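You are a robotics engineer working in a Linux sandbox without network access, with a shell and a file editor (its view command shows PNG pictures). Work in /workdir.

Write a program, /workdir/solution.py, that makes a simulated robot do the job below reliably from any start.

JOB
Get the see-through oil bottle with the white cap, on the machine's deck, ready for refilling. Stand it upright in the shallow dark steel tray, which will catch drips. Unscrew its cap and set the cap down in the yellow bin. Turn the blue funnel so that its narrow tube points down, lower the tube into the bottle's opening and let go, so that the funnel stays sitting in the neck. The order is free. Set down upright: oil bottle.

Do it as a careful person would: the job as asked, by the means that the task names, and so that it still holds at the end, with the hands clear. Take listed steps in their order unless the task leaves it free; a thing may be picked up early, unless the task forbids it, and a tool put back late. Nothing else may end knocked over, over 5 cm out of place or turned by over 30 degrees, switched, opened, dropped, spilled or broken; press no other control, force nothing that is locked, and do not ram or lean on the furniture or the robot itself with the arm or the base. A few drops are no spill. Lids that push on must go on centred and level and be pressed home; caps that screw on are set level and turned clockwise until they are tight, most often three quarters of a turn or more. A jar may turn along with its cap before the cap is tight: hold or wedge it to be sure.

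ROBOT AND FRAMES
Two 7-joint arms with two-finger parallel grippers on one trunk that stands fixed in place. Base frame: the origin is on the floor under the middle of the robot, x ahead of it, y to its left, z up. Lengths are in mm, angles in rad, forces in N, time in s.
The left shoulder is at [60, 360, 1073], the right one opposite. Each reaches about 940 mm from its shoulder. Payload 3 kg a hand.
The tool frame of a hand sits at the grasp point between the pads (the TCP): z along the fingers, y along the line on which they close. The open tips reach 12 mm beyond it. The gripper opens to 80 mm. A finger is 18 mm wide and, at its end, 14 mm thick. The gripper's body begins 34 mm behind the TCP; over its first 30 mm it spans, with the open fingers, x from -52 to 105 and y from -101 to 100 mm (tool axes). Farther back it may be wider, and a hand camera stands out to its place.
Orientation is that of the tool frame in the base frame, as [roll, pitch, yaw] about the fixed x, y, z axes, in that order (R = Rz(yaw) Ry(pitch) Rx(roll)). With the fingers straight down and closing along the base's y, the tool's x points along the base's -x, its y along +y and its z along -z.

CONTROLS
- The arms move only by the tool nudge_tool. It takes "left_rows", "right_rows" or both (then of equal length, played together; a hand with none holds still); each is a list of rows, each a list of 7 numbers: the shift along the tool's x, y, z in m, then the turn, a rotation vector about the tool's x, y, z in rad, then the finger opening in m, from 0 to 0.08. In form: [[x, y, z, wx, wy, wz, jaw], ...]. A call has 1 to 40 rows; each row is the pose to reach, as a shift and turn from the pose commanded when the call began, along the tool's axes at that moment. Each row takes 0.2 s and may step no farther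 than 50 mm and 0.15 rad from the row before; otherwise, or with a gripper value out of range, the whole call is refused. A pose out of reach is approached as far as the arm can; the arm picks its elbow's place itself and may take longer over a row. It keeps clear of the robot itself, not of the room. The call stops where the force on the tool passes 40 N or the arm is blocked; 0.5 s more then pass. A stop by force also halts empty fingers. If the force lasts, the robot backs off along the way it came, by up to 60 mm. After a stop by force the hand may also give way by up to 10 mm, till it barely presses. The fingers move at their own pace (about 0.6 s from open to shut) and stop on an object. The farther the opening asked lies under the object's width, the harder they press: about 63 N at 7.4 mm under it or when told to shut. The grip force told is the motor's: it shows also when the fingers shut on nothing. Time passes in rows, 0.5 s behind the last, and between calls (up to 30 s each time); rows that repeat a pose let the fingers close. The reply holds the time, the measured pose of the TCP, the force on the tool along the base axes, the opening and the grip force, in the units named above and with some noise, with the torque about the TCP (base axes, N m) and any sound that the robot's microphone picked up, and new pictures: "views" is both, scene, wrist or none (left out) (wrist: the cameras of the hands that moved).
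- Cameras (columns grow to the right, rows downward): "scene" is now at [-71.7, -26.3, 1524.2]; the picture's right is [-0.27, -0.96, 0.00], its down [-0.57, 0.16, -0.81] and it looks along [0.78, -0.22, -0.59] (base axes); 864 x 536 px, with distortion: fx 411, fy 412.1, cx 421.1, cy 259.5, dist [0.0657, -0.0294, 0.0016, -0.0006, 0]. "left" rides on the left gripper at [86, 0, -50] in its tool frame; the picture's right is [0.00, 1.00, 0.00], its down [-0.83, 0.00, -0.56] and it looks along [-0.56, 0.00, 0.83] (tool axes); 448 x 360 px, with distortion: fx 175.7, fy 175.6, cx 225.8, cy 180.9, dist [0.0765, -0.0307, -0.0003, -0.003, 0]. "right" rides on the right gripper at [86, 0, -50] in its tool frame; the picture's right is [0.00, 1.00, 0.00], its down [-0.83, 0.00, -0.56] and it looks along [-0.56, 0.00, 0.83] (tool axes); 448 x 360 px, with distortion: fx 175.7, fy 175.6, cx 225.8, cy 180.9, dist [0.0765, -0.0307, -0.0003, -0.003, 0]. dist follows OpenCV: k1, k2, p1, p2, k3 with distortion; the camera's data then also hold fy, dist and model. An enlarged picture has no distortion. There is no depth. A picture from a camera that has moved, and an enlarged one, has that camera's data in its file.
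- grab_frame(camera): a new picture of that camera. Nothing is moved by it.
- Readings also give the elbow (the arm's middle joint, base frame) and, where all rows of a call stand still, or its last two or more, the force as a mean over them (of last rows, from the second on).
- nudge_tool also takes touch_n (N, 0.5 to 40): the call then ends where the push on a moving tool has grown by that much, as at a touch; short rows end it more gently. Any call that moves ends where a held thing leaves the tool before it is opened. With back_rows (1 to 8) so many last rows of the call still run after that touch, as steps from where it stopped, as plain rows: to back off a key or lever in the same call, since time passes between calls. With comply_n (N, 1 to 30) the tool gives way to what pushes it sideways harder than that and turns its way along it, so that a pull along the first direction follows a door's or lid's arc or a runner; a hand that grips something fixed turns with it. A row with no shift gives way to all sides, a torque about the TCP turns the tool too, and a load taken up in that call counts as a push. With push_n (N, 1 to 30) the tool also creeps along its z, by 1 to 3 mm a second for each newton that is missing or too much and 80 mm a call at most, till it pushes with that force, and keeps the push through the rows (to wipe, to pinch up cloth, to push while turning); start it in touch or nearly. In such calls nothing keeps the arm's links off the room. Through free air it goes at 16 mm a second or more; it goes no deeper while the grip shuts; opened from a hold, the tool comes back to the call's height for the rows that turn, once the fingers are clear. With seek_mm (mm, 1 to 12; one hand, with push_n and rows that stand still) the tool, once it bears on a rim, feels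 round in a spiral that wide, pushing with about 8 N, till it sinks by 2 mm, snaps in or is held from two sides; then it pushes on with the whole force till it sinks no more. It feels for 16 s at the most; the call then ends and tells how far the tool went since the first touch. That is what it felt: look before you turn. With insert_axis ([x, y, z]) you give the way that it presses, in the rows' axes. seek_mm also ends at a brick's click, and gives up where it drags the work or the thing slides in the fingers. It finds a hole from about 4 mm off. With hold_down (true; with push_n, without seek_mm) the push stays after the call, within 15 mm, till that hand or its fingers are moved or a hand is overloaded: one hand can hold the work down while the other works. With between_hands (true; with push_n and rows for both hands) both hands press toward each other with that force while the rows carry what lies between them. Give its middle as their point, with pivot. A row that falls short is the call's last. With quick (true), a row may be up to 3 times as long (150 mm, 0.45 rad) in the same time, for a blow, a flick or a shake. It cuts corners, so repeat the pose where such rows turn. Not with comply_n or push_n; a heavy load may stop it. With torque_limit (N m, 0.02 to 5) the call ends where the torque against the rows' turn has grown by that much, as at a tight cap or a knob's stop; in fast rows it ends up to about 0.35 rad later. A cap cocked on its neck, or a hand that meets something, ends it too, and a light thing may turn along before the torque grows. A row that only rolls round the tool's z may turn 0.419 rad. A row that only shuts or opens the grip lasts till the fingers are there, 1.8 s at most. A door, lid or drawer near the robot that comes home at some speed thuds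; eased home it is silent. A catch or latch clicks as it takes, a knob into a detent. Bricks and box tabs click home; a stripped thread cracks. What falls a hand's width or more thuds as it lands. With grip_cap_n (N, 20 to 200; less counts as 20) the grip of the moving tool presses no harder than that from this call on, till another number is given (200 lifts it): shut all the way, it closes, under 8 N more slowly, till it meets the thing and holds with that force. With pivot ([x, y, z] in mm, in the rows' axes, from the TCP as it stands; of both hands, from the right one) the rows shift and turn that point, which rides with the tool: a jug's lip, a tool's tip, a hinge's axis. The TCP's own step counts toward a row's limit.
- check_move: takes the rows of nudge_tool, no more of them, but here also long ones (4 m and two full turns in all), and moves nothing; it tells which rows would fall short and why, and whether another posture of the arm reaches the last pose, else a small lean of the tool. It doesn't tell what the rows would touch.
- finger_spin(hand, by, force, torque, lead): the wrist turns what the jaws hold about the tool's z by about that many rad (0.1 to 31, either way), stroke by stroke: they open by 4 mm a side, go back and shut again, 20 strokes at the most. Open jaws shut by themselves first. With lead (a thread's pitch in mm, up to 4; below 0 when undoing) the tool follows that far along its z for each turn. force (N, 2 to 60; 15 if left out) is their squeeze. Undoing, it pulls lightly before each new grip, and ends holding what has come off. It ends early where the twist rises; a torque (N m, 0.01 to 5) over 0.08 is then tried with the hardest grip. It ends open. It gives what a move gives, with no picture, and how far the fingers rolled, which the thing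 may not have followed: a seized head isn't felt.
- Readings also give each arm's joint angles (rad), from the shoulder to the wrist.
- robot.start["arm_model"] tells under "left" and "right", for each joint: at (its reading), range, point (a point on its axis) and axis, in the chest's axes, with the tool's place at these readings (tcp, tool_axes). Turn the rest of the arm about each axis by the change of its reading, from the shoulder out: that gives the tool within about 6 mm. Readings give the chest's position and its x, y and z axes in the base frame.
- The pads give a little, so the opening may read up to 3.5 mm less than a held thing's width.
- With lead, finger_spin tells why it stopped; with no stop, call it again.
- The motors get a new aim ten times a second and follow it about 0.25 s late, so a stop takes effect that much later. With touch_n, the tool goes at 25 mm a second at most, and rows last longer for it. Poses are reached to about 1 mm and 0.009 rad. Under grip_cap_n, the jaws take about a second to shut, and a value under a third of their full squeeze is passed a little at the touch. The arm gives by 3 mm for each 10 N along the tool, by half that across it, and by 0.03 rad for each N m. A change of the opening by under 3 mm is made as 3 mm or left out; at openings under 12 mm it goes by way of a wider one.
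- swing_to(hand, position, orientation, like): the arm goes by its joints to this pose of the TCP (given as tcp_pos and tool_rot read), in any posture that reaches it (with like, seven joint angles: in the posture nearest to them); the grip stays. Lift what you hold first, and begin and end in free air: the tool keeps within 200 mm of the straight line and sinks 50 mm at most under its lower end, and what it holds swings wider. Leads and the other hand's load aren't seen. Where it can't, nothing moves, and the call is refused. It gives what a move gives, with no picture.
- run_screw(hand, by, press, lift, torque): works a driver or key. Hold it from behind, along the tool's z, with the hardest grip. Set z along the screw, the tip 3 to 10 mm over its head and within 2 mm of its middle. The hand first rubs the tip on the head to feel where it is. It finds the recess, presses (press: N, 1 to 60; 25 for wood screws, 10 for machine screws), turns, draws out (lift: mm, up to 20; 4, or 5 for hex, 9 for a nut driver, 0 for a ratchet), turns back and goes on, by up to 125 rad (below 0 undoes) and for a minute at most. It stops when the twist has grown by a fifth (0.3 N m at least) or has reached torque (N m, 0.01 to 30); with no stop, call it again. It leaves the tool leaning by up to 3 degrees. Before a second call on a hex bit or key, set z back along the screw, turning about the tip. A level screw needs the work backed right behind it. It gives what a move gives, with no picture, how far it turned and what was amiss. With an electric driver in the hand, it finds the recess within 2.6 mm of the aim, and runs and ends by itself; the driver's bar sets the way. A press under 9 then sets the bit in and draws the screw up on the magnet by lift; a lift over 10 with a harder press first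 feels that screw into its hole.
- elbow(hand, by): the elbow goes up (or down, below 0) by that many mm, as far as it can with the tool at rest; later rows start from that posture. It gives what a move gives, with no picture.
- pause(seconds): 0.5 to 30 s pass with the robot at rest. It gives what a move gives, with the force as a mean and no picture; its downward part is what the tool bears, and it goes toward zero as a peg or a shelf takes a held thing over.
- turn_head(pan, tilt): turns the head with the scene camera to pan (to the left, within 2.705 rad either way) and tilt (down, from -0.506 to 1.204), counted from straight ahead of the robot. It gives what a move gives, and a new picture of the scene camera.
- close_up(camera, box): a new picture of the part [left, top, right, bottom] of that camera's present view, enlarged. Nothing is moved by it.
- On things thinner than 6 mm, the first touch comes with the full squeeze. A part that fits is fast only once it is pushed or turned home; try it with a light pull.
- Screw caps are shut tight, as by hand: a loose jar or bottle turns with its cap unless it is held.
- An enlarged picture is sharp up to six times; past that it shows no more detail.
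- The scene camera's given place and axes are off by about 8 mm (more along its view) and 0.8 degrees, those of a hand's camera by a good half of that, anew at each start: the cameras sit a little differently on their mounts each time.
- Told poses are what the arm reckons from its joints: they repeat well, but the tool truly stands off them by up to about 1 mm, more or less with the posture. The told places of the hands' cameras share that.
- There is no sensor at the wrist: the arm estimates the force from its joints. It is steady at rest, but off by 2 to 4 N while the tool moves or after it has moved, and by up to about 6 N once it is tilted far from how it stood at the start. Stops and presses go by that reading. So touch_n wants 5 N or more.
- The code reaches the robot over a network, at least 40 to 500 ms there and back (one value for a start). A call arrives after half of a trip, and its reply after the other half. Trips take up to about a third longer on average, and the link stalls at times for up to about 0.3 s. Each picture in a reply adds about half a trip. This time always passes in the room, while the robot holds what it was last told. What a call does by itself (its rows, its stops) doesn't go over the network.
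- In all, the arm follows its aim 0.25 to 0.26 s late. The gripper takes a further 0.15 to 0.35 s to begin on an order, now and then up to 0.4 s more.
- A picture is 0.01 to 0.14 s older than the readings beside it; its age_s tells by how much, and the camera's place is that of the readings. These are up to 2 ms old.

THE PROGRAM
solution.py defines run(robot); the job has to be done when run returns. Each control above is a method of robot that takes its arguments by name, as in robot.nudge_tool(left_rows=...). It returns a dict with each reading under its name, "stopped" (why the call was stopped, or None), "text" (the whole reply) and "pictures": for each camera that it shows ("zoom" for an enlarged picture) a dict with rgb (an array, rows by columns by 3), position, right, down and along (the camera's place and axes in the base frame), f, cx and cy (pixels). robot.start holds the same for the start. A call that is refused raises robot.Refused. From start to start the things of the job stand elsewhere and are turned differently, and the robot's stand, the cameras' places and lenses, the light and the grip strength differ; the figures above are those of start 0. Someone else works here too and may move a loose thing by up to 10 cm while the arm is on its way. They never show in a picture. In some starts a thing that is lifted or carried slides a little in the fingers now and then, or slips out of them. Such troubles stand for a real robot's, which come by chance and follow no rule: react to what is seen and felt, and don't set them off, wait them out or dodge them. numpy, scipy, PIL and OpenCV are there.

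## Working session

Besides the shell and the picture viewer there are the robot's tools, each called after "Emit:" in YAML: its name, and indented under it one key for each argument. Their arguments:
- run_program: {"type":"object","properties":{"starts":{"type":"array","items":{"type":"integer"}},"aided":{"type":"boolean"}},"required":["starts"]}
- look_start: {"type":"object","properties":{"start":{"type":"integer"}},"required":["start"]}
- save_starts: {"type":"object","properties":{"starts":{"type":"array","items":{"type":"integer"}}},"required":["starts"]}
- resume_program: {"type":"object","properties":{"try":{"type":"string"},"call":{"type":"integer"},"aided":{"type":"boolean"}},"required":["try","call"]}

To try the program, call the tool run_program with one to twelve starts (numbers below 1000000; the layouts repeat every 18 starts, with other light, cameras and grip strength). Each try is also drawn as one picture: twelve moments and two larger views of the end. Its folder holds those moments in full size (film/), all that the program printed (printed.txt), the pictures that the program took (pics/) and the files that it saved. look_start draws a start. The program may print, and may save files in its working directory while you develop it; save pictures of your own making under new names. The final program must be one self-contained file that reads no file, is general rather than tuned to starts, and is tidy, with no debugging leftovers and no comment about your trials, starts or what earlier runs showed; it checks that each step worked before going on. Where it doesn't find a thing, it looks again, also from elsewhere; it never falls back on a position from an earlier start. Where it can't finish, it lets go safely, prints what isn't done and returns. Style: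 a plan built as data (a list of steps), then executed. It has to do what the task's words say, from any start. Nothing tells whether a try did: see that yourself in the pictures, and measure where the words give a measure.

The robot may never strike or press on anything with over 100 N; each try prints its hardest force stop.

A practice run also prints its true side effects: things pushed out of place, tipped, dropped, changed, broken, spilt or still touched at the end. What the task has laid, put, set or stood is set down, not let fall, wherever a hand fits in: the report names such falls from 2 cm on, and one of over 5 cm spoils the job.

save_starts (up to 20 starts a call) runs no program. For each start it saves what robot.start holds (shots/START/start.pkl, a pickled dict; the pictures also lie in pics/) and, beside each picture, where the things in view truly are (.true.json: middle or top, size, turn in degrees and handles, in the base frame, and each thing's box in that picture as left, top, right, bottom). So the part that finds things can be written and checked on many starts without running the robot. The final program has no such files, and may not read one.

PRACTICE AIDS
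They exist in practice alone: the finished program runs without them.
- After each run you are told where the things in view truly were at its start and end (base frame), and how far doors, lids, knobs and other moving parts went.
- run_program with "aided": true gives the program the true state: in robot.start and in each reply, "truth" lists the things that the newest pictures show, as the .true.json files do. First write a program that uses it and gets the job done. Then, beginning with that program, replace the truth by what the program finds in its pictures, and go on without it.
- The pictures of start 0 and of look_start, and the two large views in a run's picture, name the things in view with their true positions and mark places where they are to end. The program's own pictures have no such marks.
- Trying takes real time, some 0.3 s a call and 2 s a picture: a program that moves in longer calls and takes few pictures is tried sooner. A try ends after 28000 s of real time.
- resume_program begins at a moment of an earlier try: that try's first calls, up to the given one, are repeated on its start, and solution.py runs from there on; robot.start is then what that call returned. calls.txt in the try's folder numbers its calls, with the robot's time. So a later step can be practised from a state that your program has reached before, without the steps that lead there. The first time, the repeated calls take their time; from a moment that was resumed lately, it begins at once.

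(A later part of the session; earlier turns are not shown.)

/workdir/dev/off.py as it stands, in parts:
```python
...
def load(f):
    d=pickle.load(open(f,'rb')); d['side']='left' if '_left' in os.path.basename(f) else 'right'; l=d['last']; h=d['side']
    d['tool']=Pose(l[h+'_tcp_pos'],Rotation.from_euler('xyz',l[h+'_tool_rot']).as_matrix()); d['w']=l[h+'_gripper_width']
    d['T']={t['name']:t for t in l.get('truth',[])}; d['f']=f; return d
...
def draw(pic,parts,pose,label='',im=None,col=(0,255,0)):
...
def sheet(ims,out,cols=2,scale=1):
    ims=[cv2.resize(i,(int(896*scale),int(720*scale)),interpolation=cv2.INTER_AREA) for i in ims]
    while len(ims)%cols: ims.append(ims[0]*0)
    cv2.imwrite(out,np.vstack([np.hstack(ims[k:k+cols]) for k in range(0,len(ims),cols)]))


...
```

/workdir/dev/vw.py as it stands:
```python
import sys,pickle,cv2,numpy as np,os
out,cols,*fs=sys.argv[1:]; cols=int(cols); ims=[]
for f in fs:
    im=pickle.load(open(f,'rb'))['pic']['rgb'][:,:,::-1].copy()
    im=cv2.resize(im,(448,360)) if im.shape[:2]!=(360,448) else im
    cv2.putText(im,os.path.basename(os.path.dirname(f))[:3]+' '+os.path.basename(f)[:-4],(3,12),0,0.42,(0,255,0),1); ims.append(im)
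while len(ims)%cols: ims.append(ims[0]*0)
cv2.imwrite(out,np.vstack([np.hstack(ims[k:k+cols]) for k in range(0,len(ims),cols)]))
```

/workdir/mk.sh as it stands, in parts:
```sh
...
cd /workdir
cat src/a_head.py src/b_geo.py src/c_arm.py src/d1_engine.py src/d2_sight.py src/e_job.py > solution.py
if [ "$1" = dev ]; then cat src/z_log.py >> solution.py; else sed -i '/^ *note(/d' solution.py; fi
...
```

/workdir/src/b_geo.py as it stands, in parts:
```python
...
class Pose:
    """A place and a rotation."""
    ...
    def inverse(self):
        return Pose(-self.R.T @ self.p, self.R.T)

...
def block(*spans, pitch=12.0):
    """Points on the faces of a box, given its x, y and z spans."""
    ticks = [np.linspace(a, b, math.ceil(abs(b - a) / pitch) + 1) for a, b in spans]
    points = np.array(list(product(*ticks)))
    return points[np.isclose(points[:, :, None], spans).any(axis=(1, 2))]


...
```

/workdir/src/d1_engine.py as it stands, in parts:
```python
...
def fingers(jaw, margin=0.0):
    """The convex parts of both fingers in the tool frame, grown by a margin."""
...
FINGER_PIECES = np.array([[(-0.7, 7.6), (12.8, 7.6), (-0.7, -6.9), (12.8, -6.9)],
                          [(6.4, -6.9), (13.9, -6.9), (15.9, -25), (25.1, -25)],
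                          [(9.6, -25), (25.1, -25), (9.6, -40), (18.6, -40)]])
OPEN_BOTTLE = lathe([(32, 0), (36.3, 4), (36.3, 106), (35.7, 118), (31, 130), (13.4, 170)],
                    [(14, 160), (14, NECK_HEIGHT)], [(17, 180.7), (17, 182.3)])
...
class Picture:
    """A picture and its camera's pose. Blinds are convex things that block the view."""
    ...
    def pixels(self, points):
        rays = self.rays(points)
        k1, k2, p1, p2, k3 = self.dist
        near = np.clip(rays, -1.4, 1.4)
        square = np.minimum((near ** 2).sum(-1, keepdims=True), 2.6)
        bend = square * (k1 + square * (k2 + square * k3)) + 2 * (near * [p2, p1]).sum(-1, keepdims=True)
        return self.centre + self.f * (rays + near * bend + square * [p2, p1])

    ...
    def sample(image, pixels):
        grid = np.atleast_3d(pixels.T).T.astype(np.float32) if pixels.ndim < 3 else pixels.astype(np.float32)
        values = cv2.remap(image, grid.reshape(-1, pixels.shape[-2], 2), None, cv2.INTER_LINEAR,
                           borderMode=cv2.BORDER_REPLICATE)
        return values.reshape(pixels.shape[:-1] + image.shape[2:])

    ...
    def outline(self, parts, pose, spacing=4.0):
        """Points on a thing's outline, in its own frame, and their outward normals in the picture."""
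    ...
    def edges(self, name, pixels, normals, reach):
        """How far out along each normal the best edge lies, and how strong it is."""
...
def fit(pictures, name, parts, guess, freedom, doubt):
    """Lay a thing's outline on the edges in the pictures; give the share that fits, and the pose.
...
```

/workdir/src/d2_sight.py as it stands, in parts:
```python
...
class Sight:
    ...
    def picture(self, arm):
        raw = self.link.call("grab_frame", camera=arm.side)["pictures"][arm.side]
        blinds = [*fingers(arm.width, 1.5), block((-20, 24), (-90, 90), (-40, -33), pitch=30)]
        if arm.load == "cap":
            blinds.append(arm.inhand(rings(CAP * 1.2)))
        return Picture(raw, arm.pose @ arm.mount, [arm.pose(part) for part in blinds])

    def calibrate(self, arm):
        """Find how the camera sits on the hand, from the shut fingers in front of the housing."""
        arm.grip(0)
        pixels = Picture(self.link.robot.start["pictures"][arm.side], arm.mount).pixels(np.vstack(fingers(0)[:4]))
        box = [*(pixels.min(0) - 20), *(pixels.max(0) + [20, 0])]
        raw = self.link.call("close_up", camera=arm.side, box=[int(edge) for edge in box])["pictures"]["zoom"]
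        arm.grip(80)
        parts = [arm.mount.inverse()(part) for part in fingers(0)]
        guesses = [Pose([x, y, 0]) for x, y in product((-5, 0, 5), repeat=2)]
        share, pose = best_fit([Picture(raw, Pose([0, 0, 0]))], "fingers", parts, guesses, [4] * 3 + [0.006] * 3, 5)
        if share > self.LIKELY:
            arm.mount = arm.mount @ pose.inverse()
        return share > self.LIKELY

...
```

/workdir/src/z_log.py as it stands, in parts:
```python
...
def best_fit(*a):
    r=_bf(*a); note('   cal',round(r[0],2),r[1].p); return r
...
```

Emit:
run_program:
  starts: [8,1,5,13,14,15]
  aided: true

```text
start 8: the program ran to its end; ended at 314 s after 125 calls; force stops 0; side effects: none; picture: runs/017_start8/film.png
truly, at the start (base frame, mm): lube oil bottle middle [909.0, -129.0, 959.0], turned -6.0 degrees; purge tray middle [790.0, 150.0, 880.0], turned 0.0 degrees; yellow regrind bin middle [805.0, -499.0, 910.0], turned -74.0 degrees; funnel middle [760.0, -70.0, 922.0], turned -90.0 degrees; oil bottle top [909.0, -129.0, 864.0], turned -6.0 degrees; lube oil bottle cap middle [909.0, -129.0, 1053.0], turned -6.0 degrees
truly, at the end (base frame, mm): lube oil bottle middle [748.0, 115.0, 963.0], turned 9.0 degrees; purge tray middle [790.0, 151.0, 880.0], turned 0.0 degrees; yellow regrind bin middle [805.0, -499.0, 910.0], turned -74.0 degrees; funnel middle [738.0, 112.0, 1070.0], turned -163.0 degrees; oil bottle top [748.0, 115.0, 868.0], turned 9.0 degrees; work gloves middle [768.0, 448.0, 873.0], turned -85.0 degrees
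truly, parts that move: injection unit slides from 0 (shut) to 240 (open) mm: 0 at the start, 0 to 0 on the way, 0 at the end
Done.

start 1: the program ran to its end; ended at 433 s after 176 calls; force stops 0; side effects: none; picture: runs/017_start1/film.png
truly, at the start (base frame, mm): lube oil bottle middle [880.0, -216.0, 959.0], turned -148.0 degrees; purge tray middle [749.0, 78.0, 880.0], turned -91.0 degrees; yellow regrind bin middle [842.0, -487.0, 910.0], turned -148.0 degrees; funnel middle [678.0, -183.0, 922.0], turned -100.0 degrees; oil bottle top [880.0, -216.0, 864.0], turned -148.0 degrees; lube oil bottle cap middle [880.0, -216.0, 1053.0], turned -148.0 degrees
truly, at the end (base frame, mm): lube oil bottle middle [745.0, 80.0, 963.0], turned -121.0 degrees; purge tray middle [749.0, 78.0, 880.0], turned -91.0 degrees; yellow regrind bin middle [842.0, -487.0, 910.0], turned -148.0 degrees; funnel middle [740.0, 89.0, 1070.0], turned 120.0 degrees; oil bottle top [745.0, 80.0, 868.0], turned -121.0 degrees; work gloves middle [768.0, 398.0, 873.0], turned -85.0 degrees
truly, parts that move: injection unit slides from 0 (shut) to 240 (open) mm: 0 at the start, 0 to 0 on the way, 0 at the end
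Could not set the cap down in the bin: the right hand finds no place to look from.
Could not seat the funnel in the neck: the bottle and the funnel are not both to be seen.
Could not seat the funnel in the neck: the bottle and the funnel are not both to be seen.
Done.

start 5: the program ran to its end; ended at 276 s after 127 calls; force stops 0; side effects: none; picture: runs/017_start5/film.png
truly, at the start (base frame, mm): lube oil bottle middle [793.0, -277.0, 959.0], turned -95.0 degrees; purge tray middle [840.0, 150.0, 880.0], turned 0.0 degrees; yellow regrind bin middle [804.0, -458.0, 910.0], turned 115.0 degrees; funnel middle [945.0, -158.0, 922.0], turned -136.0 degrees; oil bottle top [793.0, -277.0, 864.0], turned -95.0 degrees; lube oil bottle cap middle [793.0, -277.0, 1053.0], turned -95.0 degrees
truly, at the end (base frame, mm): lube oil bottle middle [797.0, 54.0, 963.0], turned -73.0 degrees; purge tray middle [840.0, 150.0, 880.0], turned 0.0 degrees; yellow regrind bin middle [804.0, -458.0, 910.0], turned 115.0 degrees; funnel middle [787.0, 54.0, 1070.0], turned 177.0 degrees; oil bottle top [797.0, 54.0, 868.0], turned -73.0 degrees
truly, parts that move: injection unit slides from 0 (shut) to 240 (open) mm: 0 at the start, 0 to 0 on the way, 0 at the end
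Done.

start 13: the program ran to its end; ended at 468 s after 252 calls; force stops 0; side effects: none; picture: runs/017_start13/film.png
truly, at the start (base frame, mm): lube oil bottle middle [778.0, -368.0, 959.0], turned -9.0 degrees; purge tray middle [840.0, 150.0, 880.0], turned 0.0 degrees; yellow regrind bin middle [941.0, -451.0, 910.0], turned 79.0 degrees; funnel middle [941.0, -236.0, 922.0], turned 39.0 degrees; oil bottle top [778.0, -368.0, 864.0], turned -9.0 degrees; lube oil bottle cap middle [778.0, -368.0, 1053.0], turned -9.0 degrees
truly, at the end (base frame, mm): lube oil bottle middle [778.0, -368.0, 959.0], turned -9.0 degrees; purge tray middle [840.0, 150.0, 880.0], turned 0.0 degrees; yellow regrind bin middle [941.0, -451.0, 910.0], turned 79.0 degrees; funnel middle [941.0, -236.0, 922.0], turned 39.0 degrees; oil bottle top [778.0, -368.0, 864.0], turned -9.0 degrees; lube oil bottle cap middle [778.0, -368.0, 1053.0], turned -9.0 degrees
truly, parts that move: injection unit slides from 0 (shut) to 240 (open) mm: 0 at the start, 0 to 0 on the way, 0 at the end
Could not find the things: cannot make out the right fingers.
Could not find the things: cannot make out the right fingers.
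Could not find the things: cannot make out the right fingers.
Could not find the things: cannot make out the right fingers.
Could not find the things: cannot make out the right fingers.
Could not find the things: cannot make out the right fingers.
Could not find the things: cannot make out the right fingers.
Could not find the things: cannot make out the right fingers.
Could not find the things: cannot make out the right fingers.
Could not find the things: cannot make out the right fingers.
Could not find the things: cannot make out the right fingers.
Could not find the things: cannot make out the right fingers.

start 14: the program ran to its end; ended at 303 s after 123 calls; force stops 0; side effects: funnel is still touched; picture: runs/017_start14/film.png
truly, at the start (base frame, mm): lube oil bottle middle [810.0, -251.0, 959.0], turned 126.0 degrees; purge tray middle [890.0, 100.0, 880.0], turned 0.0 degrees; yellow regrind bin middle [919.0, -591.0, 910.0], turned -45.0 degrees; funnel middle [860.0, -120.0, 922.0], turned -90.0 degrees; oil bottle top [810.0, -251.0, 864.0], turned 126.0 degrees; lube oil bottle cap middle [810.0, -251.0, 1053.0], turned 126.0 degrees
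truly, at the end (base frame, mm): lube oil bottle middle [844.0, 50.0, 963.0], turned 147.0 degrees; purge tray middle [890.0, 105.0, 880.0], turned 0.0 degrees; yellow regrind bin middle [919.0, -591.0, 910.0], turned -45.0 degrees; funnel middle [816.0, -194.0, 1101.0], turned 159.0 degrees; oil bottle top [844.0, 50.0, 868.0], turned 147.0 degrees; work gloves middle [868.0, 398.0, 873.0], turned -85.0 degrees
Could not find the things: cannot make out the left fingers.
Could not set the cap down in the bin: the right hand finds no place to look from.
Could not turn the funnel over: the left hand has no room to grip the funnel.
recover: cannot find the bin

start 15: the program ran to its end; ended at 443 s after 207 calls; force stops 0; side effects: none; picture: runs/017_start15/film.png
truly, at the start (base frame, mm): lube oil bottle middle [888.0, -201.0, 959.0], turned -73.0 degrees; purge tray middle [840.0, 150.0, 880.0], turned 0.0 degrees; yellow regrind bin middle [916.0, -460.0, 910.0], turned 8.0 degrees; funnel middle [746.0, -148.0, 922.0], turned 89.0 degrees; oil bottle top [888.0, -201.0, 864.0], turned -73.0 degrees; lube oil bottle cap middle [888.0, -201.0, 1053.0], turned -73.0 degrees
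truly, at the end (base frame, mm): lube oil bottle middle [801.0, 56.0, 963.0], turned -24.0 degrees; purge tray middle [840.0, 150.0, 880.0], turned 0.0 degrees; yellow regrind bin middle [916.0, -460.0, 910.0], turned 8.0 degrees; funnel middle [807.0, 49.0, 1070.0], turned -49.0 degrees; oil bottle top [801.0, 56.0, 868.0], turned -24.0 degrees
truly, parts that move: injection unit slides from 0 (shut) to 240 (open) mm: 0 at the start, 0 to 0 on the way, 0 at the end
Could not find the things: cannot make out the right fingers.
Could not find the things: cannot make out the right fingers.
Could not find the things: cannot make out the right fingers.
Could not set the cap down in the bin: the right hand finds no place to look from.
Done.
```

View /workdir/runs/017_start8/film.png

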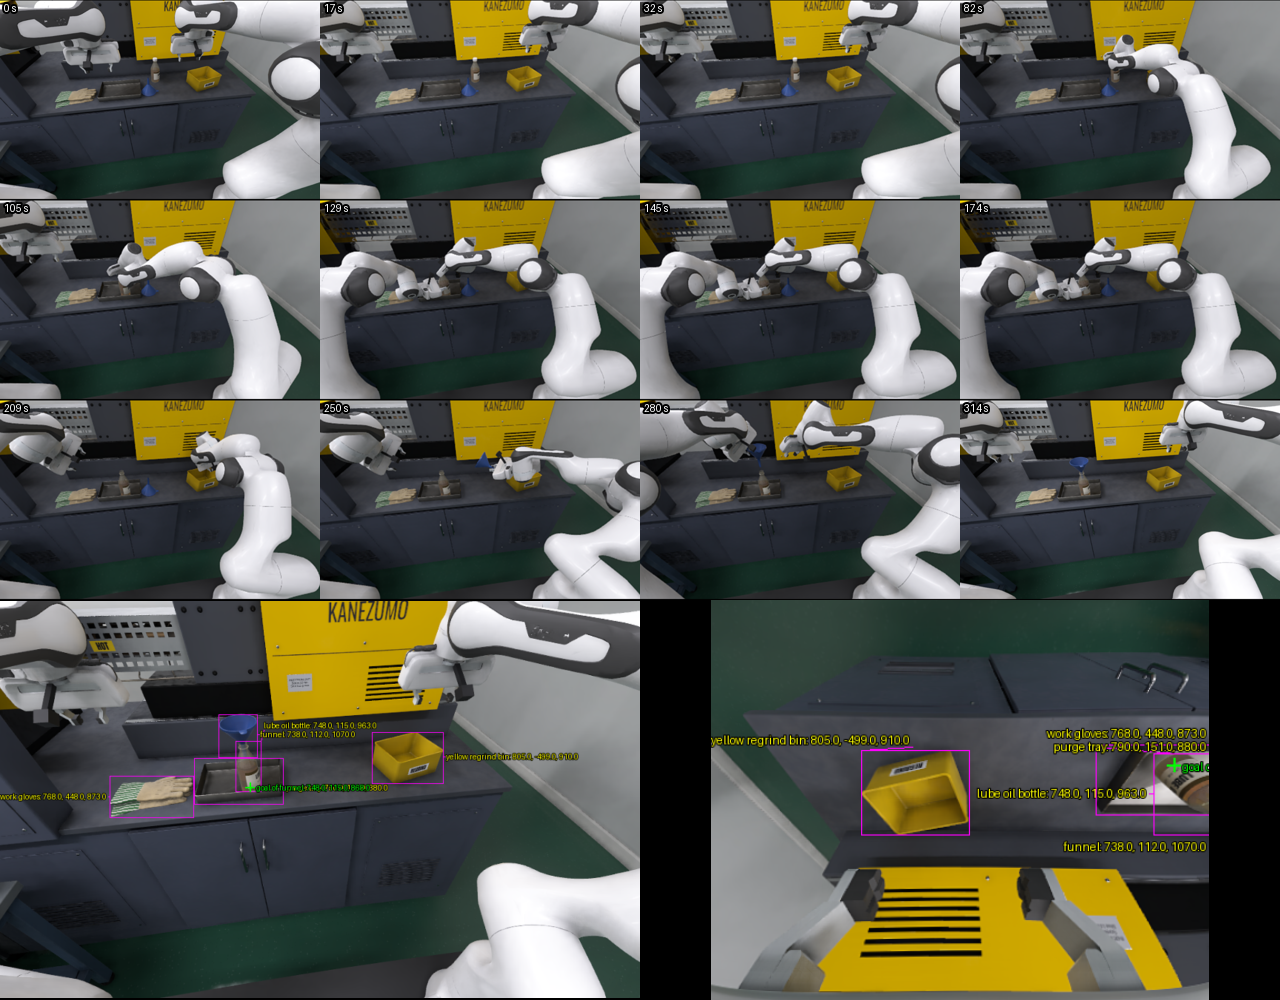

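```bash
cd /workdir && cat > dev/sm.sh <<'EOF'
#!/bin/bash
# summary of odd things in logs
for d in "$@"; do echo "#### $d"; grep -E "BAD| NO |TROUBLE|cal |stopped|sound|thud|slid|q0\.[0-6]" $d/log.txt | cut -c1-${W:-150} | head -${N:-25}; done
EOF
chmod +x dev/sm.sh; N=22 dev/sm.sh runs/017_start{8,1,5,13,14,15}
```

```text
#### runs/017_start8
   cal 0.65 [-6.3  2.6  3.6]
   cal 0.7 [-2.3 -0.2 -2.4]
31 r t99.2 n11 [748.8 115.4 1063.8] F[0.2 2.0 -1.4] w32.4/68.1 q[0.48 0.66 0.15 1.44 -0.21 0.3 0.14] >> stopped in row 10 (right hand): the force on t
33 r t102.2 n6 [749.3 115.4 1063.9] F[0.2 2.4 -1.1] w32.4/67.9 q[0.48 0.66 0.15 1.44 -0.21 0.3 0.14] >> stopped in row 5 (right hand): the force on th
   85 see cap x1 NO q0.23/0.21 n2 [ 742.3 -474.1  872. ] tilt 0.0 yaw 0 err [-16.7  79.9  -0. ] dtilt 0.0
   85 see cap x1 NO q0.39/0.35 n2 [ 755.7 -548.1  877.2] tilt 90.3 yaw 166 err [-3.3  5.9  5.2] dtilt 90.3
   87 see cap x1 NO q0.28/0.26 n2 [ 764.8 -552.1  872. ] tilt 0.0 yaw 0 err [ 5.8  1.9 -0. ] dtilt 0.0
   87 see cap x1 NO q0.40/0.37 n4 [ 737.6 -484.2  877.2] tilt 89.9 yaw -22 err [-21.4  69.8   5.2] dtilt 89.9
115 l t293.7 n29 [712.3 151.8 1122.6] F[-2.4 -0.1 0.6] w5.2/68.1 q[0.42 0.17 -0.16 1.89 0.5 0.64 0.71] >> stopped in row 28 (left hand): the force on 
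117 l t296.6 n4 [712.2 152.5 1122.3] F[-1.7 1.3 4.2] w5.2/68.0 q[0.42 0.17 -0.16 1.89 0.51 0.64 0.7] >> stopped in row 4 (left hand): the force on the
#### runs/017_start1
   cal 0.7 [-0.  -0.9 -2. ]
   cal 0.65 [ 1.4 -0.7  0.5]
   19 see funnel x3 ok q0.87/0.18 n15 [ 677.8 -174.2  859.9] tilt 0.0 yaw 0 err [9.8 8.8 0.4] dtilt 0.0 BAD
31 r t87.9 n11 [741.9 79.5 1063.5] F[-1.2 0.5 -1.5] w32.3/64.2 q[0.43 0.57 0.15 1.61 -0.26 0.17 0.18] >> stopped in row 11 (right hand): the force on 
33 r t90.4 n5 [742.2 79.4 1063.5] F[-2.0 0.3 -3.4] w32.3/64.1 q[0.43 0.57 0.15 1.61 -0.26 0.17 0.19] >> stopped in row 5 (right hand): the force on th
TROUBLE the right hand finds no place to look from
   100 see funnel x3 ok q0.86/0.17 n15 [ 678.2 -174.2  859.9] tilt 0.0 yaw 0 err [10.2  8.8  0.4] dtilt 0.0 BAD
   102 see funnel x1 ok q0.93/0.00 n1 [ 678.9 -172.6  860.2] tilt 0.0 yaw 0 err [10.9 10.4  0.7] dtilt 0.0 BAD
   104 see funnel x1 ok q0.85/0.35 n6 [ 678.9 -172.8  859.6] tilt 0.0 yaw 0 err [10.9 10.2  0.1] dtilt 0.0 BAD
   108 see funnel x1 ok q0.76/0.45 n5 [ 748.7 -148.8 1130.2] tilt 121.0 yaw 56 err [12.6  1.2 -9.6] dtilt 1.0 BAD
   111 see funnel x2 ok q0.80/0.00 n2 [ 748.8 -149.2 1130.2] tilt 119.5 yaw 65 err [11.3  0.3 -8.3] dtilt -0.5 BAD
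112 l t279.4 n14 [696.9 -114.8 1155.2] F[-1.7 2.1 2.4] w35.8/0.0 q[0.41 0.48 0.19 1.45 0.99 0.72 1.61] >> stopped in row 11 (left hand): the force on 
   116 see funnel x2 ok q0.81/0.00 n4 [ 750.1 -154.2 1128.3] tilt 119.3 yaw 75 err [10.2  1.1 -7.9] dtilt -0.7 BAD
   119 see funnel x2 ok q0.80/0.00 n3 [ 750.5 -153.8 1127. ] tilt 118.7 yaw 79 err [10.1  1.2 -8.7] dtilt -0.3 BAD
   123 see funnel x1 ok q0.85/0.00 n1 [ 754.5 -152.2 1130.8] tilt 121.8 yaw 77 err [11.2  1.9 -9.6] dtilt -0.2 BAD
   127 see funnel x2 ok q0.85/0.00 n1 [ 746.    79.  1221.3] tilt 179.2 yaw 33 err [12.6 -3.1  0.7] dtilt -0.8 BAD
   130 see funnel x2 ok q0.87/0.00 n1 [ 744.2   81.5 1208.4] tilt 179.7 yaw 33 err [12.9 -2.1  1.9] dtilt 0.7 BAD
   133 see bottle x2 NO q0.60/0.37 n11 [742.5  82.2 864. ] tilt 0.0 yaw 0 err [-2.5  2.2  0. ] dtilt 0.0
TROUBLE the bottle and the funnel are not both to be seen
   142 see funnel x1 ok q0.92/0.00 n1 [ 741.5   81.4 1207.1] tilt 179.7 yaw 33 err [13.7 -3.   0.6] dtilt -0.3 BAD
   146 see funnel x2 ok q0.89/0.00 n1 [ 746.3   82.9 1220.3] tilt 179.8 yaw 33 err [12.7 -3.5  0.8] dtilt -0.2 BAD
   149 see bottle x2 NO q0.55/0.26 n11 [743.3  83.4 864.1] tilt 0.0 yaw 0 err [-1.7  3.4  0.1] dtilt 0.0
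#### runs/017_start5
   cal 0.71 [ 0.4  1.  -1. ]
   cal 0.65 [ 1.1 -2.3 -0.3]
   19 see funnel x3 ok q0.87/0.19 n15 [ 952.5 -151.5  860.1] tilt 0.0 yaw 0 err [17.5  6.5  0.6] dtilt 0.0 BAD
31 r t92.1 n12 [796.1 54.2 1064.2] F[-0.7 -1.0 -1.9] w32.4/60.7 q[0.44 0.68 0.09 1.41 -0.14 0.28 0.1] >> stopped in row 11 (right hand): the force on 
33 r t94.5 n5 [796.1 54.8 1064.0] F[-2.2 1.8 -1.1] w32.4/60.9 q[0.44 0.68 0.09 1.41 -0.15 0.27 0.11] >> stopped in row 5 (right hand): the force on th
   93 see funnel x1 ok q1.03/0.00 n1 [ 952.5 -150.6  860. ] tilt 0.0 yaw 0 err [17.5  7.4  0.5] dtilt 0.0 BAD
   95 see funnel x1 ok q1.00/0.00 n1 [ 952.1 -150.7  859.6] tilt 0.0 yaw 0 err [17.1  7.3  0.1] dtilt 0.0 BAD
   99 see funnel x1 ok q0.81/0.00 n2 [ 804.9 -150.3 1130.9] tilt 121.0 yaw 85 err [  7.3   8.  -16.5] dtilt 1.0 BAD
   102 see funnel x2 ok q0.82/0.00 n1 [ 804.9 -149.8 1131. ] tilt 120.1 yaw 91 err [  6.6   7.1 -15.6] dtilt 0.1 BAD
   105 see funnel x2 ok q0.80/0.28 n5 [ 804.9 -149.9 1130.8] tilt 119.8 yaw 94 err [  6.2   7.  -15.5] dtilt -0.2 BAD
   109 see funnel x1 ok q0.85/0.00 n1 [ 807.9 -147.5 1129.5] tilt 119.4 yaw 95 err [  6.5   7.6 -16.6] dtilt 0.4 BAD
   113 see funnel x2 ok q0.83/0.00 n1 [ 795.9   52.4 1220.2] tilt 179.7 yaw 47 err [16.5  6.7  0.7] dtilt -0.3 BAD
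   116 see funnel x2 ok q0.85/0.00 n1 [ 797.4   53.3 1207.8] tilt 179.6 yaw 46 err [16.9  6.7  0.3] dtilt -0.4 BAD
117 l t257.4 n29 [762.4 90.9 1121.6] F[-1.0 0.4 0.4] w2.7/60.5 q[0.43 0.36 -0.11 1.63 0.46 0.65 0.78] >> stopped in row 29 (left hand): the force on t
119 l t259.8 n4 [762.2 90.7 1121.6] F[-1.6 0.0 2.3] w2.7/60.8 q[0.43 0.37 -0.11 1.63 0.46 0.66 0.78] >> stopped in row 4 (left hand): the force on the
   123 see funnel x2 ok q0.78/0.00 n5 [ 794.1   54.4 1134.2] tilt 177.8 yaw 60 err [14.4  8.4  1.8] dtilt -0.2 BAD
#### runs/017_start13
   cal 0.54 [-0.3 -2.2 10.2]
   cal 0.54 [-0.3 -2.2 10.2]
   cal 0.54 [-0.3 -2.3 10.2]
TROUBLE cannot make out the right fingers
   cal 0.54 [-0.3 -2.2 10. ]
   cal 0.55 [-0.3 -2.3 10.2]
   cal 0.53 [-0.3 -2.3  9.9]
TROUBLE cannot make out the right fingers
   cal 0.56 [-0.2 -2.6  8.5]
   cal 0.54 [-0.3 -2.2 10.3]
   cal 0.54 [-0.2 -2.3 10.1]
TROUBLE cannot make out the right fingers
   cal 0.53 [-0.3 -2.3 10.1]
   cal 0.54 [-0.2 -2.2 10.2]
   cal 0.54 [-0.3 -2.3 10.1]
TROUBLE cannot make out the right fingers
   cal 0.53 [-0.3 -2.2 10.1]
   cal 0.55 [-0.3 -2.3 10.2]
   cal 0.54 [-0.2 -2.3 10.2]
TROUBLE cannot make out the right fingers
   cal 0.53 [-0.4 -2.3 10.1]
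   cal 0.54 [-0.3 -2.3 10.2]
#### runs/017_start14
   cal 0.72 [-0.4  6.3  2.1]
TROUBLE cannot make out the left fingers
   cal 0.66 [ 1.7 -1.1  2.5]
   28 see bin x3 ok q0.89/0.45 n15 [ 921.  -597.2  860.3] tilt 0.0 yaw 134 err [ 2.  -6.2  0.3] dtilt 0.0 BAD
40 r t105.3 n12 [846.7 48.2 1063.6] F[-0.6 1.9 -2.5] w32.8/68.0 q[0.39 0.86 0.13 1.09 -0.18 0.44 0.11] >> stopped in row 11 (right hand): the force on
42 r t107.7 n5 [847.0 48.3 1063.7] F[-0.4 1.7 -3.2] w32.4/67.8 q[0.39 0.86 0.14 1.09 -0.17 0.44 0.09] >> stopped in row 4 (right hand): the force on t
TROUBLE the right hand finds no place to look from
   109 see bin x3 ok q0.87/0.46 n15 [ 921.3 -597.2  860.3] tilt 0.0 yaw 134 err [ 2.3 -6.2  0.3] dtilt 0.0 BAD
   109 see bottle x3 ok q0.68/0.50 n30 [846.9  44.2 863.9] tilt 0.0 yaw 0 err [ 2.9 -1.8 -0.1] dtilt 0.0
TROUBLE the left hand has no room to grip the funnel
   121 see bin x1 NO q0.35/0.28 n5 [847.9 137.5 860. ] tilt 0.0 yaw 90 err [-71.1 728.5  -0. ] dtilt 0.0
   123 see bin x2 NO q0.59/0.25 n10 [ 917.5 -603.1  860. ] tilt 0.0 yaw 134 err [ -1.5 -12.1   0. ] dtilt 0.0
#### runs/017_start15
   cal 0.58 [-3.1 -3.1  1.7]
   cal 0.59 [-3.1 -3.1  1.8]
   cal 0.59 [-3.  -3.2  1.3]
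TROUBLE cannot make out the right fingers
   cal 0.58 [-3.1 -3.1  1.5]
   cal 0.58 [-3.1 -3.   1.8]
   cal 0.59 [-3.1 -2.9  2. ]
TROUBLE cannot make out the right fingers
   cal 0.6 [-3.2 -3.   1.6]
   cal 0.59 [-3.2 -2.9  2. ]
   cal 0.57 [-3. -3.  2.]
TROUBLE cannot make out the right fingers
   cal 0.59 [-3.1 -3.1  1.6]
   cal 0.59 [-3.2 -3.   1.9]
   cal 0.6 [-3.2 -2.7  2.5]
   cal 0.77 [ 1.6  0.3 -6.1]
   88 see machine x2 NO q0.58/0.50 n10 [1010.6 -325.7  860. ] tilt 0.0 yaw 0 
   90 see machine x3 ok q0.64/0.49 n15 [1010. -327.  860.] tilt 0.0 yaw 0 
102 r t213.8 n11 [797.8 58.3 1064.4] F[2.1 -1.1 -2.7] w32.3/68.6 q[0.51 0.71 0.01 1.51 -0.02 -0.12 -0.0] >> stopped in row 10 (right hand): the force 
104 r t216.4 n5 [797.8 58.2 1064.5] F[2.8 0.1 -3.0] w32.3/68.0 q[0.51 0.71 0.0 1.51 -0.02 -0.12 0.0] >> stopped in row 5 (right hand): the force on th
TROUBLE the right hand finds no place to look from
   171 see bottle x3 ok q0.69/0.48 n30 [802.4  56.7 864. ] tilt 0.0 yaw 0 err [ 2.4  0.7 -0. ] dtilt 0.0
```

```bash
cd /workdir && cat > /tmp/t2.py <<'EOF'
exec(open('/workdir/dev/off.py').read())
ims=[]
for r,side in (('017_start13','right'),('017_start15','right'),('017_start15','left'),('017_start8','right'),('017_start1','left'),('017_start14','right')):
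    d=load(sorted(glob.glob(f'/workdir/runs/{r}/v*_{side}_zoom.pkl'))[0])
    pic=Picture(d['pic'],I); parts=[NOM.inverse()(p) for p in fingers(0)]
    q,pose=best_fit([pic],'fingers',parts,[Pose([x,y,0]) for x in (-5,0,5) for y in (-5,0,5)],[4]*3+[.006]*3,5)
    print(r,side,q,pose.p,d['pic']['rgb'].shape,d['pic']['f'])
    ims.append(draw(pic,parts,pose,f'{r} {side} {q:.2f}'))
sheet(ims,'/tmp/a.png',3,0.6)
EOF
python3 -B /tmp/t2.py
```

```text
017_start13 right 0.536514440634549 [-0.76 -2.58 10.28] (358, 448, 3) 434.4
017_start15 right 0.5762628665150338 [-2.95 -3.06  1.78] (358, 448, 3) 432.1
017_start15 left 0.7711101693082518 [ 2.28 -0.19 -5.17] (358, 448, 3) 438.8
017_start8 right 0.6493115049437147 [-5.91  2.65  3.6 ] (358, 448, 3) 432.1
017_start1 left 0.6523662114052663 [ 0.23 -2.19  0.83] (358, 448, 3) 432.1
017_start14 right 0.7221258535939458 [-0.28  6.6   2.3 ] (358, 448, 3) 434.4
```

View /tmp/a.png

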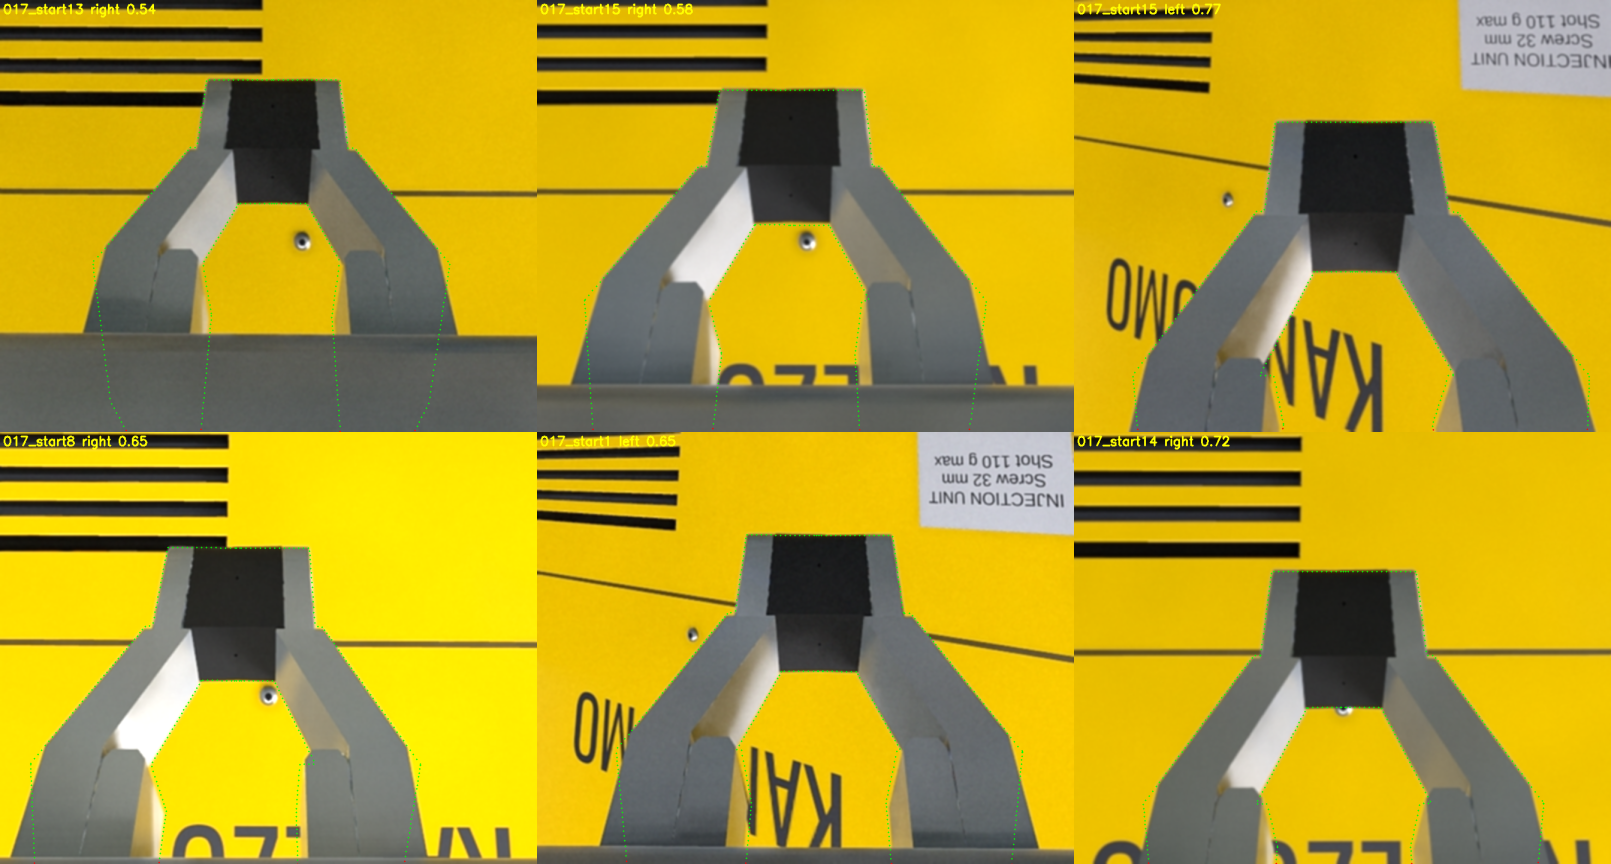

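```bash
cd /workdir && cat > /tmp/t2.py <<'EOF'
exec(open('/workdir/dev/off.py').read())
from scipy.optimize import least_squares
D=[]
for r in ('017_start13','017_start15','017_start8','017_start1','017_start14','017_start5'):
  for side in ('left','right'):
    g=sorted(glob.glob(f'/workdir/runs/{r}/v*_{side}_zoom.pkl'))
    if not g: continue
    d=load(g[0]); pic=Picture(d['pic'],I); parts=[NOM.inverse()(p) for p in fingers(0)]
    q,pose=best_fit([pic],'fingers',parts,[Pose([x,y,0]) for x in (-5,0,5) for y in (-5,0,5)],[4]*3+[.006]*3,5)
    D.append([pic,pose,r+side])
def model(v):
    a,b,c,e,bx,yo,zk=v
    P=FINGER_PIECES.copy(); P[1,2:]=[(15.9,-25),(25.1,-25)]
    P[1,3]=(yo,zk)
    P[2]=[(a,-25),(yo,zk),(b,-40),(c,-40)]
    parts=[]
    for corners,side in product(P,(1,-1)):
        parts.append(np.array([(x,side*y,z) for x in (-6.4,11) for y,z in corners]))
    parts.append(np.array(list(product((-15,bx),(-90,90),(-34,-50)))))
    return [NOM.inverse()(p) for p in parts]
def score(v):
    parts=model(v); tot=0;n=0
    for pic,pose,_ in D:
        P,N=pic.outline(parts,pose); px=pic.pixels(pose(P))
        off,st=pic.edges('fingers',px,N,8); seen=pic.sample(pic.clear,px)
        tot+=(np.minimum(1,st/.4)*np.exp(-(off/2.5)**2)).sum(); n+=seen.sum()
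    return tot/n
v=np.array([9.6,9.6,23,0,18,25.1,-25.])
for it in range(3):
    for k in (4,2,0,1,5,6):
        c=[v+np.eye(7)[k]*s for s in np.linspace(-1,1,13)*(6,2,1)[it]]; v=max(c,key=score)
    print(v,score(v))
    for e in D:
        q,p=fit([e[0]],'fingers',model(v),e[1],[4]*3+[.006]*3,3); print(e[2],round(q,2),p.p-e[1].p,end='; '); e[1]=p
    print()
sheet([draw(p,model(v),po,n) for p,po,n in D[:6]],'/tmp/a.png',3,0.5)
EOF
python3 -B /tmp/t2.py
```

```text
[  9.6  11.6  22.    0.   12.   25.1 -25. ] 0.7245767511553852
017_start13right 0.76 [-0.12 -0.02  0.69]; 017_start15left 0.74 [-0.04  0.18 -0.17]; 017_start15right 0.69 [-0.34  0.37  0.89]; 017_start8left 0.74 [ 0.06  0.01 -0.01]; 017_start8right 0.66 [-0.33  0.29 -0.47]; 017_start1left 0.73 [ 0.12  0.4  -0.85]; 017_start1right 0.72 [-0.13  0.2  -0.4 ]; 017_start14left 0.74 [ 0.09  0.06 -0.18]; 017_start14right 0.71 [-0.03  0.15 -0.18]; 017_start5left 0.72 [ 0.09  0.1  -0.29]; 017_start5right 0.73 [-0.28  0.12 -0.07]; 
[  9.93   9.6   22.33   0.    12.    25.1  -25.  ] 0.789009668310012
017_start13right 0.83 [-0.09 -0.11  0.01]; 017_start15left 0.81 [-0.05  0.11 -0.37]; 017_start15right 0.77 [-0.35  0.04 -0.03]; 017_start8left 0.79 [ 0.08  0.01 -0.07]; 017_start8right 0.74 [-0.28  0.13 -0.1 ]; 017_start1left 0.81 [ 0.09  0.16 -0.09]; 017_start1right 0.75 [-0.05  0.16 -0.11]; 017_start14left 0.78 [ 0.06 -0.02 -0.03]; 017_start14right 0.78 [-0.    0.1  -0.39]; 017_start5left 0.78 [ 0.07  0.01 -0.03]; 017_start5right 0.81 [-0.2   0.08 -0.33]; 
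[ 10.1    8.93  22.     0.    12.    25.1  -25.  ] 0.8011754158171687
017_start13right 0.84 [-0.07 -0.05  0.01]; 017_start15left 0.82 [-0.02  0.06  0.2 ]; 017_start15right 0.77 [-0.16  0.12  0.04]; 017_start8left 0.8 [0.07 0.01 0.03]; 017_start8right 0.73 [-0.14  0.1   0.03]; 017_start1left 0.79 [0.04 0.14 0.02]; 017_start1right 0.75 [-0.01  0.05 -0.08]; 017_start14left 0.79 [0.05 0.01 0.  ]; 017_start14right 0.78 [0.05 0.1  0.28]; 017_start5left 0.82 [0.04 0.02 0.  ]; 017_start5right 0.82 [-0.11  0.05  0.25]; 
```

View /tmp/a.png

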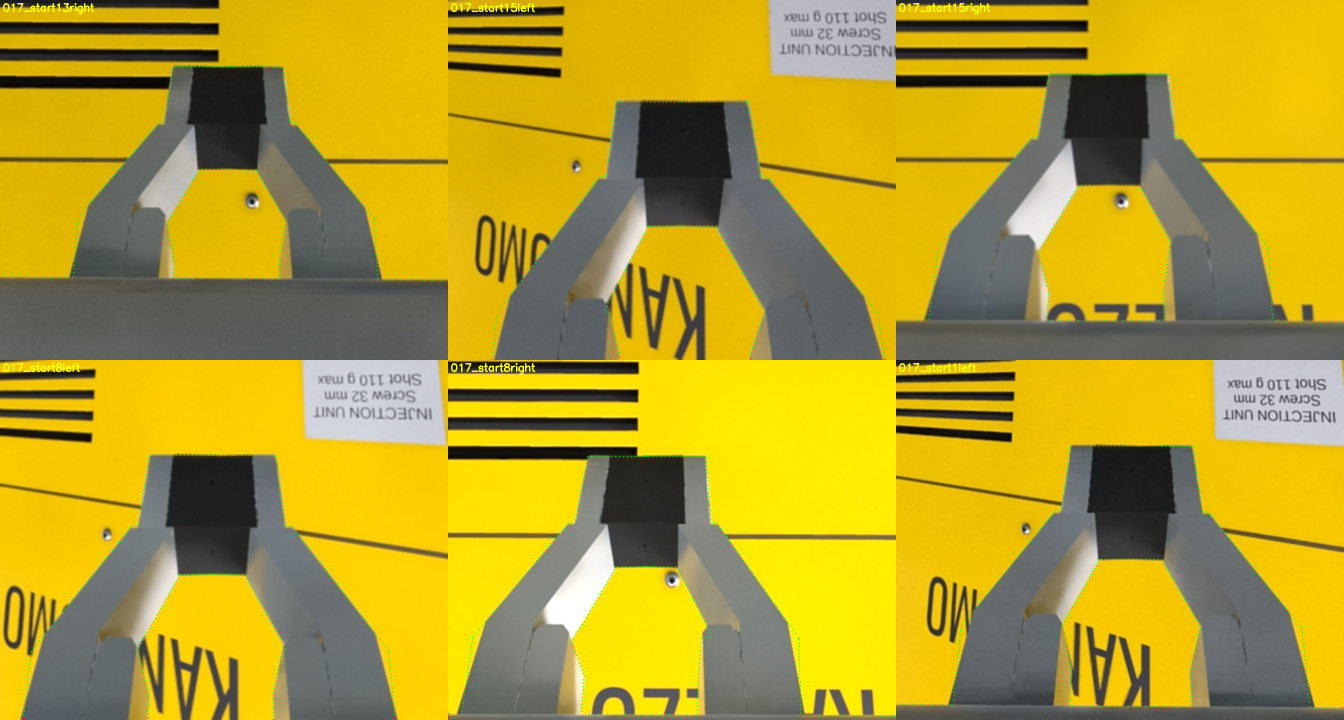

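```bash
cd /workdir && cat > dev/sub.py <<'EOF'
def sub(p,a,b):
    p='/workdir/src/'+p
    s=open(p).read(); assert s.count(a)==1,(p,a,s.count(a)); open(p,'w').write(s.replace(a,b))
EOF
python3 - <<'EOF'
exec(open('dev/sub.py').read())
sub('d1_engine.py',"""                          [(6.4, -6.9), (13.9, -6.9), (15.9, -25), (25.1, -25)],
                          [(9.6, -25), (25.1, -25), (9.6, -40), (18.6, -40)]])
""","""                          [(6.4, -6.9), (13.9, -6.9), (15.9, -25), (22.3, -20.5)],
                          [(10, -25), (22.3, -20.5), (9, -40), (22.3, -40)]])
PALM = block((-15, 12), (-90, 90), (-50, -34), pitch=30)
""")
sub('d2_sight.py',"for part in fingers(0)]\n        guesses","for part in (*fingers(0), PALM)]\n        guesses")
sub('d2_sight.py',"block((-20, 24), (-90, 90), (-40, -33), pitch=30)]","PALM + [3, 0, 1]]")
EOF
cat > /tmp/t2.py <<'EOF'
exec(open('/workdir/dev/off.py').read())
for r in ('017_start13','017_start15','017_start8','017_start1','017_start14','017_start5'):
  for side in ('left','right'):
    g=sorted(glob.glob(f'/workdir/runs/{r}/v*_{side}_zoom.pkl'))
    if not g: continue
    d=load(g[0]); pic=Picture(d['pic'],I); parts=[NOM.inverse()(p) for p in (*fingers(0),PALM)]
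    res=sorted([fit([pic],'fingers',parts,Pose([x,y,0]),[4]*3+[.006]*3,5) for x in (-5,0,5) for y in (-5,0,5)],key=lambda r:-r[0])
    print(r,side,[round(q,2) for q,_ in res],res[0][1].p, np.std([p.p for q,p in res if q>res[0][0]-.05],0))
EOF
python3 -B /tmp/t2.py; grep -n "calibr\|TROUBLE\|^[0-9]* [lr] " runs/017_start14/log.txt | sed -n 1,14p | cut -c1-150; python3 dev/vw.py /tmp/a.png 4 runs/017_start1/v01[579]_*.pkl runs/017_start1/v102* runs/017_start5/v01[579]_*.pkl runs/017_start5/v093* runs/017_start1/v132* runs/017_start1/v133* runs/017_start8/v085* runs/017_start8/v087*
```

```text
017_start13 right [0.78, 0.78, 0.77, 0.77, 0.44, 0.43, 0.43, 0.42, 0.41] [-0.83 -2.73 10.94] [0.06 0.02 0.01]
017_start15 left [0.77, 0.77, 0.77, 0.77, 0.77, 0.77, 0.16, 0.12, 0.08] [ 2.28 -0.24 -5.35] [0.03 0.03 0.02]
017_start15 right [0.71, 0.71, 0.7, 0.7, 0.7, 0.7, 0.7, 0.7, 0.42] [-2.89 -2.82  2.63] [0.07 0.05 0.01]
017_start8 left [0.74, 0.74, 0.74, 0.74, 0.74, 0.74, 0.74, 0.73, 0.73] [-1.2   0.08 -1.17] [0.05 0.03 0.02]
017_start8 right [0.68, 0.68, 0.67, 0.67, 0.67, 0.67, 0.67, 0.16, 0.16] [-5.65  2.41  2.98] [0.07 0.06 0.01]
017_start1 left [0.74, 0.74, 0.74, 0.74, 0.73, 0.73, 0.73, 0.73, 0.25] [ 0.26 -2.07  0.02] [0.05 0.04 0.01]
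017_start1 right [0.67, 0.67, 0.66, 0.45, 0.42, 0.42, 0.4, 0.31, 0.31] [-0.39 -0.55 -2.17] [0.05 0.01 0.01]
017_start14 left [0.72, 0.72, 0.71, 0.71, 0.71, 0.7, 0.7, 0.7, 0.12] [ 0.8  -1.95  2.78] [0.05 0.03 0.  ]
017_start14 right [0.74, 0.74, 0.74, 0.74, 0.74, 0.74, 0.74, 0.23, 0.11] [-0.11  6.52  2.08] [0.05 0.03 0.02]
017_start5 left [0.72, 0.72, 0.72, 0.72, 0.72, 0.72, 0.71, 0.71, 0.71] [-0.45 -2.56  0.43] [0.05 0.03 0.  ]
017_start5 right [0.76, 0.76, 0.76, 0.76, 0.76, 0.75, 0.75, 0.75, 0.75] [ 0.13  1.16 -0.75] [0.06 0.05 0.02]
2:1 l t2.3 n8 [559.8 399.9 1251.1] F[1.3 0.3 0.7] w79.9/0.0 q[0.12 -0.3 -0.18 1.97 -0.04 1.29 -0.05]
8:2 r t3.8 n4 [689.8 -400.0 1250.6] F[-1.9 -1.3 0.3] w79.9/0.0 q[-0.03 0.21 -0.04 1.35 0.01 1.51 -0.07]
10:4 r t6.7 n6 [845.9 -381.1 1194.6] F[-1.7 0.0 0.3] w79.9/0.1 q[-0.02 0.36 -0.01 1.57 0.06 0.42 -0.07]
11:5 r t8.9 n4 [845.7 -381.1 1195.0] F[-1.8 0.2 -0.1] w0.0/52.0 q[-0.02 0.36 -0.01 1.57 0.06 0.42 -0.07]
12:7 r t11.2 n4 [845.7 -381.0 1195.1] F[-1.8 0.3 -0.1] w79.9/0.1 q[-0.02 0.36 -0.01 1.57 0.06 0.42 -0.07]
14:8 r t14.6 n9 [560.7 -399.3 1249.7] F[0.5 0.9 0.1] w79.9/0.1 q[-0.04 -0.29 -0.04 1.98 0.0 1.28 -0.07]
16:TROUBLE cannot make out the left fingers
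17:9 r t19.1 n4 [560.6 -399.1 1249.9] F[-0.3 0.4 0.1] w79.9/0.0 q[-0.04 -0.29 -0.04 1.97 0.0 1.28 -0.07]
18:10 l t20.6 n4 [559.8 399.8 1250.5] F[0.9 0.6 1.1] w79.9/0.0 q[0.12 -0.3 -0.17 1.97 -0.04 1.29 -0.04]
19:11 r t21.4 n1 [559.6 -400.3 1249.8] F[0.5 0.7 -0.4] w79.9/0.1 q[-0.04 -0.29 -0.04 1.97 0.0 1.28 -0.08]
20:12 l t22.3 n1 [559.8 399.7 1250.5] F[0.9 0.7 1.4] w79.9/0.1 q[0.12 -0.3 -0.17 1.97 -0.04 1.29 -0.04]
21:13 r t23.8 n4 [689.7 -398.9 1251.1] F[-1.7 0.3 -1.0] w79.9/0.1 q[-0.04 0.21 -0.03 1.36 0.02 1.51 -0.07]
23:15 l t24.9 n1 [560.0 400.3 1249.7] F[0.7 1.2 1.1] w79.9/0.0 q[0.12 -0.3 -0.17 1.97 -0.04 1.29 -0.04]
24:16 r t25.8 n1 [689.9 -400.0 1250.2] F[-0.7 0.3 -0.6] w79.9/0.0 q[-0.04 0.21 -0.03 1.35 0.01 1.52 -0.07]
```

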